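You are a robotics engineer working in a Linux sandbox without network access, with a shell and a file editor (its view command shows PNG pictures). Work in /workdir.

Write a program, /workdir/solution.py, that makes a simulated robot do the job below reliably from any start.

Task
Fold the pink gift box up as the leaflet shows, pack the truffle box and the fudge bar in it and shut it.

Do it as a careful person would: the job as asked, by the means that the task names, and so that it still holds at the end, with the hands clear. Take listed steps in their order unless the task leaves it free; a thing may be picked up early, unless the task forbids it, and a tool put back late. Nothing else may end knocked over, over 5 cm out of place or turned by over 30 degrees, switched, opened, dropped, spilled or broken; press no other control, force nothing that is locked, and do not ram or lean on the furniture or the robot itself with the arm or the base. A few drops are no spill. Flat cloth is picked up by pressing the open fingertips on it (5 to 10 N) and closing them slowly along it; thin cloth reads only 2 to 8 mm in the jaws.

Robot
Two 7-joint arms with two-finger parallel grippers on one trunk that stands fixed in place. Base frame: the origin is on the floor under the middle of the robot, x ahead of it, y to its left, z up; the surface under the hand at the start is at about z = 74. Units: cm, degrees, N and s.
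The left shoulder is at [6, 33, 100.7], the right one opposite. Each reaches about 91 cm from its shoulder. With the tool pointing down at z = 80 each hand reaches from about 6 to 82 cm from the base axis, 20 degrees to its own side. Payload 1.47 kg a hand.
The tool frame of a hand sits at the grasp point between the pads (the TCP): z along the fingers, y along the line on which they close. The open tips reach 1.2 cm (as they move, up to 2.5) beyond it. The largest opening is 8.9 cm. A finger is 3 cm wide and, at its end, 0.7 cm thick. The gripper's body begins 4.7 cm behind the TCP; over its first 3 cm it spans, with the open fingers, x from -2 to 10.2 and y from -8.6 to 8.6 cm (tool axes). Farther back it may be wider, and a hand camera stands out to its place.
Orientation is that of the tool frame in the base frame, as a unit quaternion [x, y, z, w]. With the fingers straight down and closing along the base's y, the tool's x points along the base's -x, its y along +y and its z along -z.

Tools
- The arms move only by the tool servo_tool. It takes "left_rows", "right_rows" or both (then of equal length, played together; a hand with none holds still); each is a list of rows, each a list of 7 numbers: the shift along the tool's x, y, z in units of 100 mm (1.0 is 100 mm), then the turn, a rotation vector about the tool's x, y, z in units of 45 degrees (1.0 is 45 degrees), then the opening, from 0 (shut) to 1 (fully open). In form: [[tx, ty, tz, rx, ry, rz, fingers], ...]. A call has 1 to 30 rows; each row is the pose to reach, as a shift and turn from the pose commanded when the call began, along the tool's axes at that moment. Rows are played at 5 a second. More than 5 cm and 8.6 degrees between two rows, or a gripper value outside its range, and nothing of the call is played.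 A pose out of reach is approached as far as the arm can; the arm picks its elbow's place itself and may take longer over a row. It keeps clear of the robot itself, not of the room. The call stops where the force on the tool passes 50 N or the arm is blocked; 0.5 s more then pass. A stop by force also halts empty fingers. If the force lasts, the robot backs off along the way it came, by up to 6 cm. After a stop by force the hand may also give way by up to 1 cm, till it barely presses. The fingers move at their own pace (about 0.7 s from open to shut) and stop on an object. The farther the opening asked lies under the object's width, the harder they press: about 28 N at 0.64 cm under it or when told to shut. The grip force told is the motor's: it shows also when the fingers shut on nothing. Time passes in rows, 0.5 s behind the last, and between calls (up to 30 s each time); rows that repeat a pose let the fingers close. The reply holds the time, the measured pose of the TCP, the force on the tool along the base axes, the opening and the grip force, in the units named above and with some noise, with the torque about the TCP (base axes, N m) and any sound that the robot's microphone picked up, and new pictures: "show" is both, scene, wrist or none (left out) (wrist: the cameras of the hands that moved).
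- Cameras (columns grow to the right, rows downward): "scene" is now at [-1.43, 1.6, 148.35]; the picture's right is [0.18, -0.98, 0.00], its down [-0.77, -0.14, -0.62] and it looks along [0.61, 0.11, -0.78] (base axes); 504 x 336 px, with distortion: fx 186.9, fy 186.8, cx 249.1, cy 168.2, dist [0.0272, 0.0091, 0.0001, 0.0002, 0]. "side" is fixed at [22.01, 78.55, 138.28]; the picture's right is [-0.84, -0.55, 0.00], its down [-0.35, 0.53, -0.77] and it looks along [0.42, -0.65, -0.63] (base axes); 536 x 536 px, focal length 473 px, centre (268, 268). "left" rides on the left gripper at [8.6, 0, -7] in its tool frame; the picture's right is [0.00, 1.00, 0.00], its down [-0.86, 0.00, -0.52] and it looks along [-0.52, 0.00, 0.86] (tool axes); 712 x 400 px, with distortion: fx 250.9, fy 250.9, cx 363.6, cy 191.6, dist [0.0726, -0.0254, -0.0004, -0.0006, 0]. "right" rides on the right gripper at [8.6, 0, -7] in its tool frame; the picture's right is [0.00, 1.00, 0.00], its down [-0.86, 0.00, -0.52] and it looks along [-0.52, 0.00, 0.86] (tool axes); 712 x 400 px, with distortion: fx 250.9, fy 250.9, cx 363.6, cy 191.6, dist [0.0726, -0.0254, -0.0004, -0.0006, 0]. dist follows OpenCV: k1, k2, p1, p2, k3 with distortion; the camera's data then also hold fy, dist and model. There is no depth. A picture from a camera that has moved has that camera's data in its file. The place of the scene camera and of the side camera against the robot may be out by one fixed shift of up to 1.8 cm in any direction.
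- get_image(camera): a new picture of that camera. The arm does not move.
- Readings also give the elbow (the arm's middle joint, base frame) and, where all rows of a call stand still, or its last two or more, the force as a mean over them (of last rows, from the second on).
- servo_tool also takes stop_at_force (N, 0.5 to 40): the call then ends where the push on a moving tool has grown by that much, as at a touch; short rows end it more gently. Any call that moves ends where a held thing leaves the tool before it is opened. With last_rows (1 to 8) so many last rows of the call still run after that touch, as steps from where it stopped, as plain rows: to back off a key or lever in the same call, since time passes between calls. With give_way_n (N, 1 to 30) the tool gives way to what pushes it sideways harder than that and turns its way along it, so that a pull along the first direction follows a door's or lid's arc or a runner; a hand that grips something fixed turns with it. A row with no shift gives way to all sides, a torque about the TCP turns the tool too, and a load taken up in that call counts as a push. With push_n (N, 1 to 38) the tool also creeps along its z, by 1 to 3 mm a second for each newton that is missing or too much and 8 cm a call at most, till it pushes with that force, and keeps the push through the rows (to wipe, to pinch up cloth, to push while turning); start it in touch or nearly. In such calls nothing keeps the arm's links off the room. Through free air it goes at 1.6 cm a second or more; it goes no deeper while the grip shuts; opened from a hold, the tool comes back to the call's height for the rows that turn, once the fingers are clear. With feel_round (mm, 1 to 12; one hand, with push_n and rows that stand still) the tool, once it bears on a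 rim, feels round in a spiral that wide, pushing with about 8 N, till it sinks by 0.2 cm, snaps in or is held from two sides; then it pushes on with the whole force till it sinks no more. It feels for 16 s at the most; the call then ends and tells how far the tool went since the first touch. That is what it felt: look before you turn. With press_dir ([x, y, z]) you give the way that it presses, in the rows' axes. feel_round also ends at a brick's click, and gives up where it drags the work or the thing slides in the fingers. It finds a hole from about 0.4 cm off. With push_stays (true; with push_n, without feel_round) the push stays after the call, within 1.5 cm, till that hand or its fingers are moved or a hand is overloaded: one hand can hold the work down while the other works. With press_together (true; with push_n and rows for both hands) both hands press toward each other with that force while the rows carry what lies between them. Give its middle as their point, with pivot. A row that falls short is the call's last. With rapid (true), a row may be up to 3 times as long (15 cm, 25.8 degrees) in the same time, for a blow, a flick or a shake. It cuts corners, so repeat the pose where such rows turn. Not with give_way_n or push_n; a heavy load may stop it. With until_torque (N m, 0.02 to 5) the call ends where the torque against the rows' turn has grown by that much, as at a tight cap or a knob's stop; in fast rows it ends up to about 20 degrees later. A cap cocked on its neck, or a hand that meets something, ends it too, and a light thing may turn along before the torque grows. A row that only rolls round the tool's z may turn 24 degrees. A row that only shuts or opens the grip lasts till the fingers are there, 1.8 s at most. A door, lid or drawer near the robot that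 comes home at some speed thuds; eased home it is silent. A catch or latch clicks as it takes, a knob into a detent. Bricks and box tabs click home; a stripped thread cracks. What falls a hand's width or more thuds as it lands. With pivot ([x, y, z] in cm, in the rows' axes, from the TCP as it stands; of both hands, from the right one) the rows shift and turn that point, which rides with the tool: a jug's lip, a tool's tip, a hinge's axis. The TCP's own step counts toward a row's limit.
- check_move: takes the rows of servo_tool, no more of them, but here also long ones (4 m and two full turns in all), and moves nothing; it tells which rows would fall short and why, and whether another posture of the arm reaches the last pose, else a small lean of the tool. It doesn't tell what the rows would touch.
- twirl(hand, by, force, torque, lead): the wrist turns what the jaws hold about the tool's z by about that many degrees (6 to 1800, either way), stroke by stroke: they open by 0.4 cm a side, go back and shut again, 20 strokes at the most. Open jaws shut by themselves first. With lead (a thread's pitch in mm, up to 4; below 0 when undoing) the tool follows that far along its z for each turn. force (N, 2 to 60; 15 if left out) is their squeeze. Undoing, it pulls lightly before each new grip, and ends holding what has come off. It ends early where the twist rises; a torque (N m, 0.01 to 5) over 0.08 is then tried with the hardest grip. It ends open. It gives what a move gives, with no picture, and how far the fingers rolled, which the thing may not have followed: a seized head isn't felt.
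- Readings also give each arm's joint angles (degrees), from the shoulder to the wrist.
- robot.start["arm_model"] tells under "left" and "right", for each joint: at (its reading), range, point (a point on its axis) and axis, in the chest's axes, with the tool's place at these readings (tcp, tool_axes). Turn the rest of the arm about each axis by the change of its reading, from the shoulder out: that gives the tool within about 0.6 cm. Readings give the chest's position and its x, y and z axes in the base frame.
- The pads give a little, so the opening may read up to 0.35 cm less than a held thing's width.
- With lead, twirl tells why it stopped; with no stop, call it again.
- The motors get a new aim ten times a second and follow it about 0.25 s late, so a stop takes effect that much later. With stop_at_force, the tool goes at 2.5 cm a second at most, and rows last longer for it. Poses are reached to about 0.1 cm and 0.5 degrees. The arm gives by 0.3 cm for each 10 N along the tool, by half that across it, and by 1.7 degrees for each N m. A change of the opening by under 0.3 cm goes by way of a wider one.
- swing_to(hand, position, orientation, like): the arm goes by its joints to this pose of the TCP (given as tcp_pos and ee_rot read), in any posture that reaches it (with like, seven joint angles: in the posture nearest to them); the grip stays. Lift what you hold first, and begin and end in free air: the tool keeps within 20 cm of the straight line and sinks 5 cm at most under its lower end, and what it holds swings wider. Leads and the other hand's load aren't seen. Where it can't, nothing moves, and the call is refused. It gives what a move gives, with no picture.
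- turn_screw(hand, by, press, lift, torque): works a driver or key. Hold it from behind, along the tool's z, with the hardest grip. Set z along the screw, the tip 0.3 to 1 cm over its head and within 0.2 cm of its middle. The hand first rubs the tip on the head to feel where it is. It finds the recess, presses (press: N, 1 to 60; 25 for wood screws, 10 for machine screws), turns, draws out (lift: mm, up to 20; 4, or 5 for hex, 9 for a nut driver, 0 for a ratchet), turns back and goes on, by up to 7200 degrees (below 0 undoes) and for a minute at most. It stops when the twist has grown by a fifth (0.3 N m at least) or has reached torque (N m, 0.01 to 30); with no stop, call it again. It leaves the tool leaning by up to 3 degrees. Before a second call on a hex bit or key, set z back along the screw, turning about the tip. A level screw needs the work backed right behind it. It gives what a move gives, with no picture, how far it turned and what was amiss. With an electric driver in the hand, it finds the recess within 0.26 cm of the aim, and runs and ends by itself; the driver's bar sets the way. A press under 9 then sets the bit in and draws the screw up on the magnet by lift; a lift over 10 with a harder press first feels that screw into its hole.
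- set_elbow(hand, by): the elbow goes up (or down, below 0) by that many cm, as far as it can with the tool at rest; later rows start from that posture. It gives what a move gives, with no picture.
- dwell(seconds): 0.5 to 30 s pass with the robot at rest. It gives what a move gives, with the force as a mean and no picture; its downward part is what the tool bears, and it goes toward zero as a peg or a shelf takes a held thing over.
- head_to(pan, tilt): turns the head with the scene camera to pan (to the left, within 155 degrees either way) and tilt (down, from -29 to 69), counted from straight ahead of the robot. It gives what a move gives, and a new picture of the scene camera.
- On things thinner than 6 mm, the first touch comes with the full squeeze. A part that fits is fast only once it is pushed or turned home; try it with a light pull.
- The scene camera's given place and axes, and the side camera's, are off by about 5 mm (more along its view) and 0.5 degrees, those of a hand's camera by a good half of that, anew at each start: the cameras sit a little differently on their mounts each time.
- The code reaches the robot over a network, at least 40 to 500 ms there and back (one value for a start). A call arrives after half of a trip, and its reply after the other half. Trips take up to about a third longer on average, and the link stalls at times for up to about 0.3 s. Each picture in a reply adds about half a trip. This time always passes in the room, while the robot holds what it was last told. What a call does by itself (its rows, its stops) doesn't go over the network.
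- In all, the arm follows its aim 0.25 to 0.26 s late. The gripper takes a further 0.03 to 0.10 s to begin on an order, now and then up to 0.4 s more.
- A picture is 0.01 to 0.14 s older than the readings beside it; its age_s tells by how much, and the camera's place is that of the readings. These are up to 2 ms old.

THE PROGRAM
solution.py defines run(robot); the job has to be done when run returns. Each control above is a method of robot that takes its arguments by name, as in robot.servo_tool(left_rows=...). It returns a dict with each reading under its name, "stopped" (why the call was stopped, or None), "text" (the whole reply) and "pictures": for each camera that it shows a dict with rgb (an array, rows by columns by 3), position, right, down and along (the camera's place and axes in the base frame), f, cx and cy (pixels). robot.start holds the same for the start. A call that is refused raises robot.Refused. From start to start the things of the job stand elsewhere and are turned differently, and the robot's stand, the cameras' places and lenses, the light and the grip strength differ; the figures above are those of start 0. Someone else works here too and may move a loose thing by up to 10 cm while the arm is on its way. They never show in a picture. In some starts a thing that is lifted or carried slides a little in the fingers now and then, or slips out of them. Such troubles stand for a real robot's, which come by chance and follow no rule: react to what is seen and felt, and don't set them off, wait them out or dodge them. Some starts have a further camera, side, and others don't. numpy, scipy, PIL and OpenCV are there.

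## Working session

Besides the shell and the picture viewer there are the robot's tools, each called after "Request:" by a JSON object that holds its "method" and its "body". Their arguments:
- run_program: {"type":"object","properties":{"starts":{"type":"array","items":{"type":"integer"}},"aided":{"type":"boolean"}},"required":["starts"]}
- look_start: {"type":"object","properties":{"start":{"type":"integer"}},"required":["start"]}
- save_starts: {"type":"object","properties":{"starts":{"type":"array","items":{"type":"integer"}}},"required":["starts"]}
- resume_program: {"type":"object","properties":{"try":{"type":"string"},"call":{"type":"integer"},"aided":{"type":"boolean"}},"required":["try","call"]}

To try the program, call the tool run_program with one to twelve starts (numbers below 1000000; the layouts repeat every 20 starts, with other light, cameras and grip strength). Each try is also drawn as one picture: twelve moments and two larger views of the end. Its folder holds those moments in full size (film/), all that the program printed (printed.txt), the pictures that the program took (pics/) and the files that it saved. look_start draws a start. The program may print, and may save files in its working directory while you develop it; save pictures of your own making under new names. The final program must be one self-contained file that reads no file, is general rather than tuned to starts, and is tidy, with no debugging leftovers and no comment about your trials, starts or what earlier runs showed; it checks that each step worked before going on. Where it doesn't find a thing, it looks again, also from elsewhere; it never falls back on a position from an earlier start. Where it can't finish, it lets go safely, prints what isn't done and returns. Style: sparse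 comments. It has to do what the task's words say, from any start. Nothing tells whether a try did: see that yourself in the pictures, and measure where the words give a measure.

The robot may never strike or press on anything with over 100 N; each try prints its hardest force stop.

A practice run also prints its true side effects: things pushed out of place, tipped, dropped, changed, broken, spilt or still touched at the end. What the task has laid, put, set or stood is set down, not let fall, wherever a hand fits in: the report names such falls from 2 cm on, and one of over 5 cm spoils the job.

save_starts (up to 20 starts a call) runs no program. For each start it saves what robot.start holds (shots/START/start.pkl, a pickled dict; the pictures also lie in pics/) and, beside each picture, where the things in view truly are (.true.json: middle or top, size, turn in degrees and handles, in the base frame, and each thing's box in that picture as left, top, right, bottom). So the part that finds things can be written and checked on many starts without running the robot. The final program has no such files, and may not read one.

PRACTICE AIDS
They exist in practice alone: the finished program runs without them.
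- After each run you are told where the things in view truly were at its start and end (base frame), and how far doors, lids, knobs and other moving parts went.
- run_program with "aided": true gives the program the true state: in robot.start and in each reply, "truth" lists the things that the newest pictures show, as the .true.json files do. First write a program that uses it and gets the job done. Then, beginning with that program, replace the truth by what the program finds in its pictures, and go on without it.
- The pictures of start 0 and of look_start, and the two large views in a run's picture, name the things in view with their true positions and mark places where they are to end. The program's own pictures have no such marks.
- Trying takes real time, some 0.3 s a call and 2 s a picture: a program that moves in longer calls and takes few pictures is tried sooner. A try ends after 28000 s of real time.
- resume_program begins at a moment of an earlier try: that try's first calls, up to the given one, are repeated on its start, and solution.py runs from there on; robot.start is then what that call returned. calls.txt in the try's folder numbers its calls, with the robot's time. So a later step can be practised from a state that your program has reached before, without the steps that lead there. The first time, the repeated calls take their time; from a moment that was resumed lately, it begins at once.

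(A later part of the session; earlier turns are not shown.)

```bash
cd /workdir/dev; ./lg 10 330
```

```text
== 039_start0/
  survey 4.9s z=73.98 edge 33 [10 t=12]  | err 0.13 0.08 -0.1 
{'left': array([-0.11,  0.04,  0.47, -0.  , -0.  , -0.  ]), 'right': array([ 0.31, -0.31,  0.17, -0.  ,  0.  , -0.  ]), 'scene': array([-0.98, -0.52,  1.74, -0.  ,  0.  ,  0.  ])} {'left': array([-0.02, -0.01]), 'right': array([ 0.01, -0.02]), 'scene': array([-0.01, -0.  ])} [[113, -15, -126, 124, 5, 34, -50], [56, 21, -15, 109,
touch [(np.float64(73.865), np.float64(6.8)), (np.float64(73.863), np.float64(9.9))]
   swing right [36, 34, -5, 86, -29, 57, 91] 
truffle box right [66.  -7.1 76.1] 136.0
   swing right [29, 13, -3, 117, -37, 43, 89] 
fudge bar right [ 58.9 -15.5  76.1] 143.0
== 039_start1/
   ! [1] right hand out of reach, : row 14 (row 14: joint 7 at its end (1 is at the shoulder); short by 3.2 cm and 1.0 degrees)
   ! [4] right hand out of reach, : row 1 (row 1: joint 7 at its end (1 is at the shoulder); short by 0.9 cm and 8.0 degrees)
   ! [8] right hand out of reach, : row 1 (row 1: joint 7 at its end (1 is at the shoulder); short by 0.5 cm and 8.0 degrees)
  survey 4.7s z=73.81 edge 28 [10 t=9]  | err 0.10 -0.10 0.0 
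{'left': array([ 0.22, -0.01, -0.15,  0.  , -0.  , -0.  ]), 'right': array([ 0.05,  0.05, -0.11,  0.  , -0.  ,  0.  ]), 'scene': array([-1.05, -1.06,  2.21, -0.01,  0.  ,  0.  ])} {'left': array([-0.01, -0.01]), 'right': array([ 0.01, -0.03]), 'scene': array([ 0.01, -0.04])} [[31, -15, -25, 140, -1, 54, -153], [-84, -107, 54, 11
   ! [17] right hand out of reach, : row 1 (row 1: joint 7 at its end (1 is at the shoulder); short by 1.3 cm and 8.0 degrees)
   ! [22] right hand out of reach, : row 1 (row 1: joint 7 at its end (1 is at the shoulder); short by 0.7 cm and 8.0 degrees)
touch [(np.float64(73.616), np.float64(4.5)), (np.float64(88.707), np.float64(0.2))]
   swing right [23, 24, -4, 98, -27, 70, 120] 
truffle box right [ 59.9 -24.4  76.1] 92.0
   swing right [24, 4, -1, 126, -31, 62, 122] 
fudge bar right [ 48.9 -25.4  76.1] 98.0
== 039_start2/
  survey 4.9s z=74.04 edge 38 [10 t=11]  | err 0.06 0.02 -0.2 
{'left': array([ 0.32,  0.05,  0.21,  0.  ,  0.  , -0.  ]), 'right': array([ 0.04, -0.35,  0.36,  0.  , -0.  , -0.  ]), 'scene': array([-1.11, -0.49,  1.98, -0.  ,  0.  , -0.  ])} {'left': array([-0.06,  0.09]), 'right': array([-0.03,  0.06]), 'scene': array([-0.07,  0.07])} [[61, 24, -64, 118, 49, 42, -63], [87, 43, -68, 105, 5
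touch [(np.float64(73.864), np.float64(8.3)), (np.float64(73.863), np.float64(9.9))]
   swing right [8, 16, 6, 107, 7, 84, -163] 
truffle box right [ 45.5 -19.5  76.1] 175.0
   swing right [3, -25, 1, 165, -2, 13, 4] 
fudge bar right [ 45.1 -30.5  76.1] -178.0
== 039_start3/
   ! [1] right hand out of reach, : row 13 (row 13: joint 7 at its end (1 is at the shoulder); short by 0.9 cm and 0.0 degrees)
   ! [4] right hand out of reach, : row 1 (row 1: joint 7 at its end (1 is at the shoulder); short by 1.0 cm and 8.0 degrees)
   ! [8] right hand out of reach, : row 1 (row 1: joint 7 at its end (1 is at the shoulder); short by 0.5 cm and 8.0 degrees)
  survey 4.9s z=74.28 edge 33 [10 t=7]  | err -0.04 -0.14 -0.0 
{'left': array([ 0.03,  0.3 ,  0.31, -0.  ,  0.  ,  0.  ]), 'right': array([-0.12, -0.03, -0.04,  0.  ,  0.01, -0.  ]), 'scene': array([-1.29, -0.23,  1.22, -0.01, -0.  , -0.01])} {'left': array([-0.04,  0.02]), 'right': array([0.01, 0.  ]), 'scene': array([-0.03,  0.03])} [[109, -46, -87, 119, -45, 69, -118], [-96, -97, 60, 102
   ! [17] right hand out of reach, : row 1 (row 1: joint 7 at its end (1 is at the shoulder); short by 1.1 cm and 8.0 degrees)
   ! [22] right hand out of reach, : row 1 (row 1: joint 7 at its end (1 is at the shoulder); short by 0.7 cm and 8.0 degrees)
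touch [(np.float64(73.926), np.float64(-0.0)), (np.float64(88.1), np.float64(0.1))]
   swing right [19, 17, -4, 111, -35, 49, 95] 
truffle box right [ 62.2 -25.9  76.1] -57.0
   swing right [24, 34, -5, 86, -29, 54, 86] 
fudge bar right [ 71.  -19.3  76.1] -50.0
== 039_start4/
  survey 4.5s z=73.93 edge 33 [10 t=11]  | err 0.05 0.00 0.1 
{'left': array([ 0.05, -0.  , -0.6 , -0.  , -0.  , -0.  ]), 'right': array([-0.08, -0.12, -0.14,  0.  ,  0.  , -0.  ]), 'scene': array([ 0.21, -0.34,  1.21, -0.01, -0.  ,  0.01])} {'left': array([-0.01,  0.  ]), 'right': array([-0.,  0.]), 'scene': array([0.02, 0.01])} [[36, 5, -42, 129, 29, 34, -58], [90, 37, -61, 106, 47, 42, 
touch [(np.float64(73.854), np.float64(8.0)), (np.float64(73.883), np.float64(9.5))]
   swing right [9, 12, -3, 124, -15, 17, 23] 
truffle box right [ 64.8 -26.9  76.1] -4.0
   swing right [20, 16, -4, 118, -17, 19, 29] 
fudge bar right [ 65.  -15.9  76.1] 3.0
== 039_start5/
  survey 4.8s z=74.00 edge 38 [10 t=11]  | err -0.02 0.03 0.2 
{'left': array([ 0.12, -0.08,  0.22, -0.  ,  0.  ,  0.  ]), 'right': array([ 0.2 , -0.39,  0.39, -0.  ,  0.01, -0.  ]), 'scene': array([ 0.42, -1.05,  3.3 , -0.01, -0.  , -0.  ])} {'left': array([ 0.05, -0.04]), 'right': array([ 0.03, -0.04]), 'scene': array([ 0.06, -0.05])} [[126, -22, -131, 115, -7, 35, -34], [38, 20, -2, 109,
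touch [(np.float64(73.854), np.float64(8.6)), (np.float64(73.863), np.float64(9.2))]
   swing right [13, 27, 5, 92, 13, 86, -150] 
truffle box right [ 50.2 -12.4  76.1] 165.0
   swing right [9, -15, 5, 154, -31, 17, 50] 
fudge bar right [ 48.  -23.2  76.1] 172.0
== 039_start6/
   ! [1] right hand out of reach, : row 13 (row 13: joint 7 at its end (1 is at the shoulder); short by 3.6 cm and 1.0 degrees)
   ! [4] right hand out of reach, : row 1 (row 1: joint 7 at its end (1 is at the shoulder); short by 1.0 cm and 8.0 degrees)
   ! [8] right hand out of reach, : row 1 (row 1: joint 7 at its end (1 is at the shoulder); short by 0.9 cm and 8.0 degrees)
  survey 4.7s z=74.10 edge 37 [10 t=9]  | err -0.28 0.43 0.1 
{'left': array([ 0.17, -0.01, -0.17,  0.  ,  0.  ,  0.  ]), 'right': array([ 0.24, -0.33, -0.09,  0.01,  0.  , -0.  ]), 'scene': array([ 0.57,  0.46,  0.15, -0.01,  0.  , -0.  ])} {'left': array([-0.01, -0.04]), 'right': array([-0.01, -0.02]), 'scene': array([ 0.  , -0.04])} [[84, -50, -81, 116, -45, 79, -144], [-91, -97, 59, 10
   ! [17] right hand out of reach, : row 1 (row 1: joint 7 at its end (1 is at the shoulder); short by 2.7 cm and 8.0 degrees)
   ! [22] right hand out of reach, : row 1 (row 1: joint 7 at its end (1 is at the shoulder); short by 1.9 cm and 8.0 degrees)
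touch [(np.float64(76.505), np.float64(0.1)), (np.float64(89.277), np.float64(0.0))]
   swing left [20, 57, 4, 51, 14, 49, -39] 
truffle box left [78.1 -1.  76.1] 127.0
   refused swing_to it found no way there; nothing moved
STOP the right arm found no way (it found no way there; nothing moved)
== 039_start7/
  survey 4.7s z=73.90 edge 28 [10 t=10]  | err -0.02 0.06 0.2 
{'left': array([-0.13, -0.1 ,  0.47,  0.  , -0.01, -0.  ]), 'right': array([ 0.17, -0.19, -0.11, -0.  ,  0.  , -0.  ]), 'scene': array([ 0.91, -0.3 ,  1.85, -0.01,  0.  , -0.  ])} {'left': array([ 0.03, -0.05]), 'right': array([-0.  , -0.02]), 'scene': array([ 0.04, -0.04])} [[28, -3, -31, 138, 19, 29, -49], [91, 30, -59, 112, 3
touch [(np.float64(73.864), np.float64(10.6)), (np.float64(73.873), np.float64(10.3))]
   swing right [34, 24, -4, 100, -32, 55, 98] 
truffle box right [ 61.8 -11.3  76.1] 131.0
   swing right [3, 24, 4, 97, 20, 79, -138] 
fudge bar right [ 54.  -19.   76.1] 138.0
== 039_start8/
  survey 4.9s z=74.02 edge 24 [10 t=11]  | err 0.09 0.05 0.2 
{'left': array([-0.03,  0.07,  0.38,  0.  ,  0.  , -0.01]), 'right': array([ 0.09,  0.02, -0.11, -0.  ,  0.  , -0.01]), 'scene': array([ 0.19, -0.6 ,  1.68, -0.  ,  0.  ,  0.01])} {'left': array([ 0.03, -0.05]), 'right': array([ 0.07, -0.09]), 'scene': array([-0.  , -0.04])} [[10, -14, -7, 150, 16, 27, -42], [33, 4, 5, 131, -6, 
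touch [(np.float64(73.864), np.float64(8.4)), (np.float64(73.863), np.float64(9.2))]
   swing right [33, 21, -3, 102, -24, 74, 130] 
truffle box right [ 53.4 -16.3  76.1] 90.0
   swing right [38, 2, 0, 127, -26, 69, 134] 
fudge bar right [ 42.4 -16.9  76.1] 96.0
== 039_start9/
   ! [4] left hand out of reach, : row 11 (row 11: the arm is stretched; short by 0.8 cm and 6.0 degrees)
  survey 4.4s z=73.90 edge 33 [10 t=12]  | err -0.01 -0.03 -0.1 
{'left': array([-0.07, -0.3 ,  0.43, -0.  ,  0.  ,  0.  ]), 'right': array([ 0.15, -0.24, -0.04, -0.  ,  0.  , -0.01]), 'scene': array([-0.89,  0.83,  1.32, -0.  ,  0.  ,  0.  ])} {'left': array([-0.02,  0.07]), 'right': array([-0.03,  0.05]), 'scene': array([-0.05,  0.09])} [[120, -23, -139, 110, 2, 40, -55], [66, 22, -21, 110,
   ! [15] right hand out of reach, : row 6 (row 6: the arm is stretched; short by 2.2 cm and 3.0 degrees)
touch [(np.float64(73.865), np.float64(9.0)), (np.float64(75.102), np.float64(-0.1))]
   swing right [22, 2, -1, 136, -29, 17, 44] 
truffle box right [ 55.3 -14.2  76.1] 3.0
   swing right [36, 9, -3, 127, -30, 21, 49] 
fudge bar right [54.1 -3.3 76.1] 10.0
```

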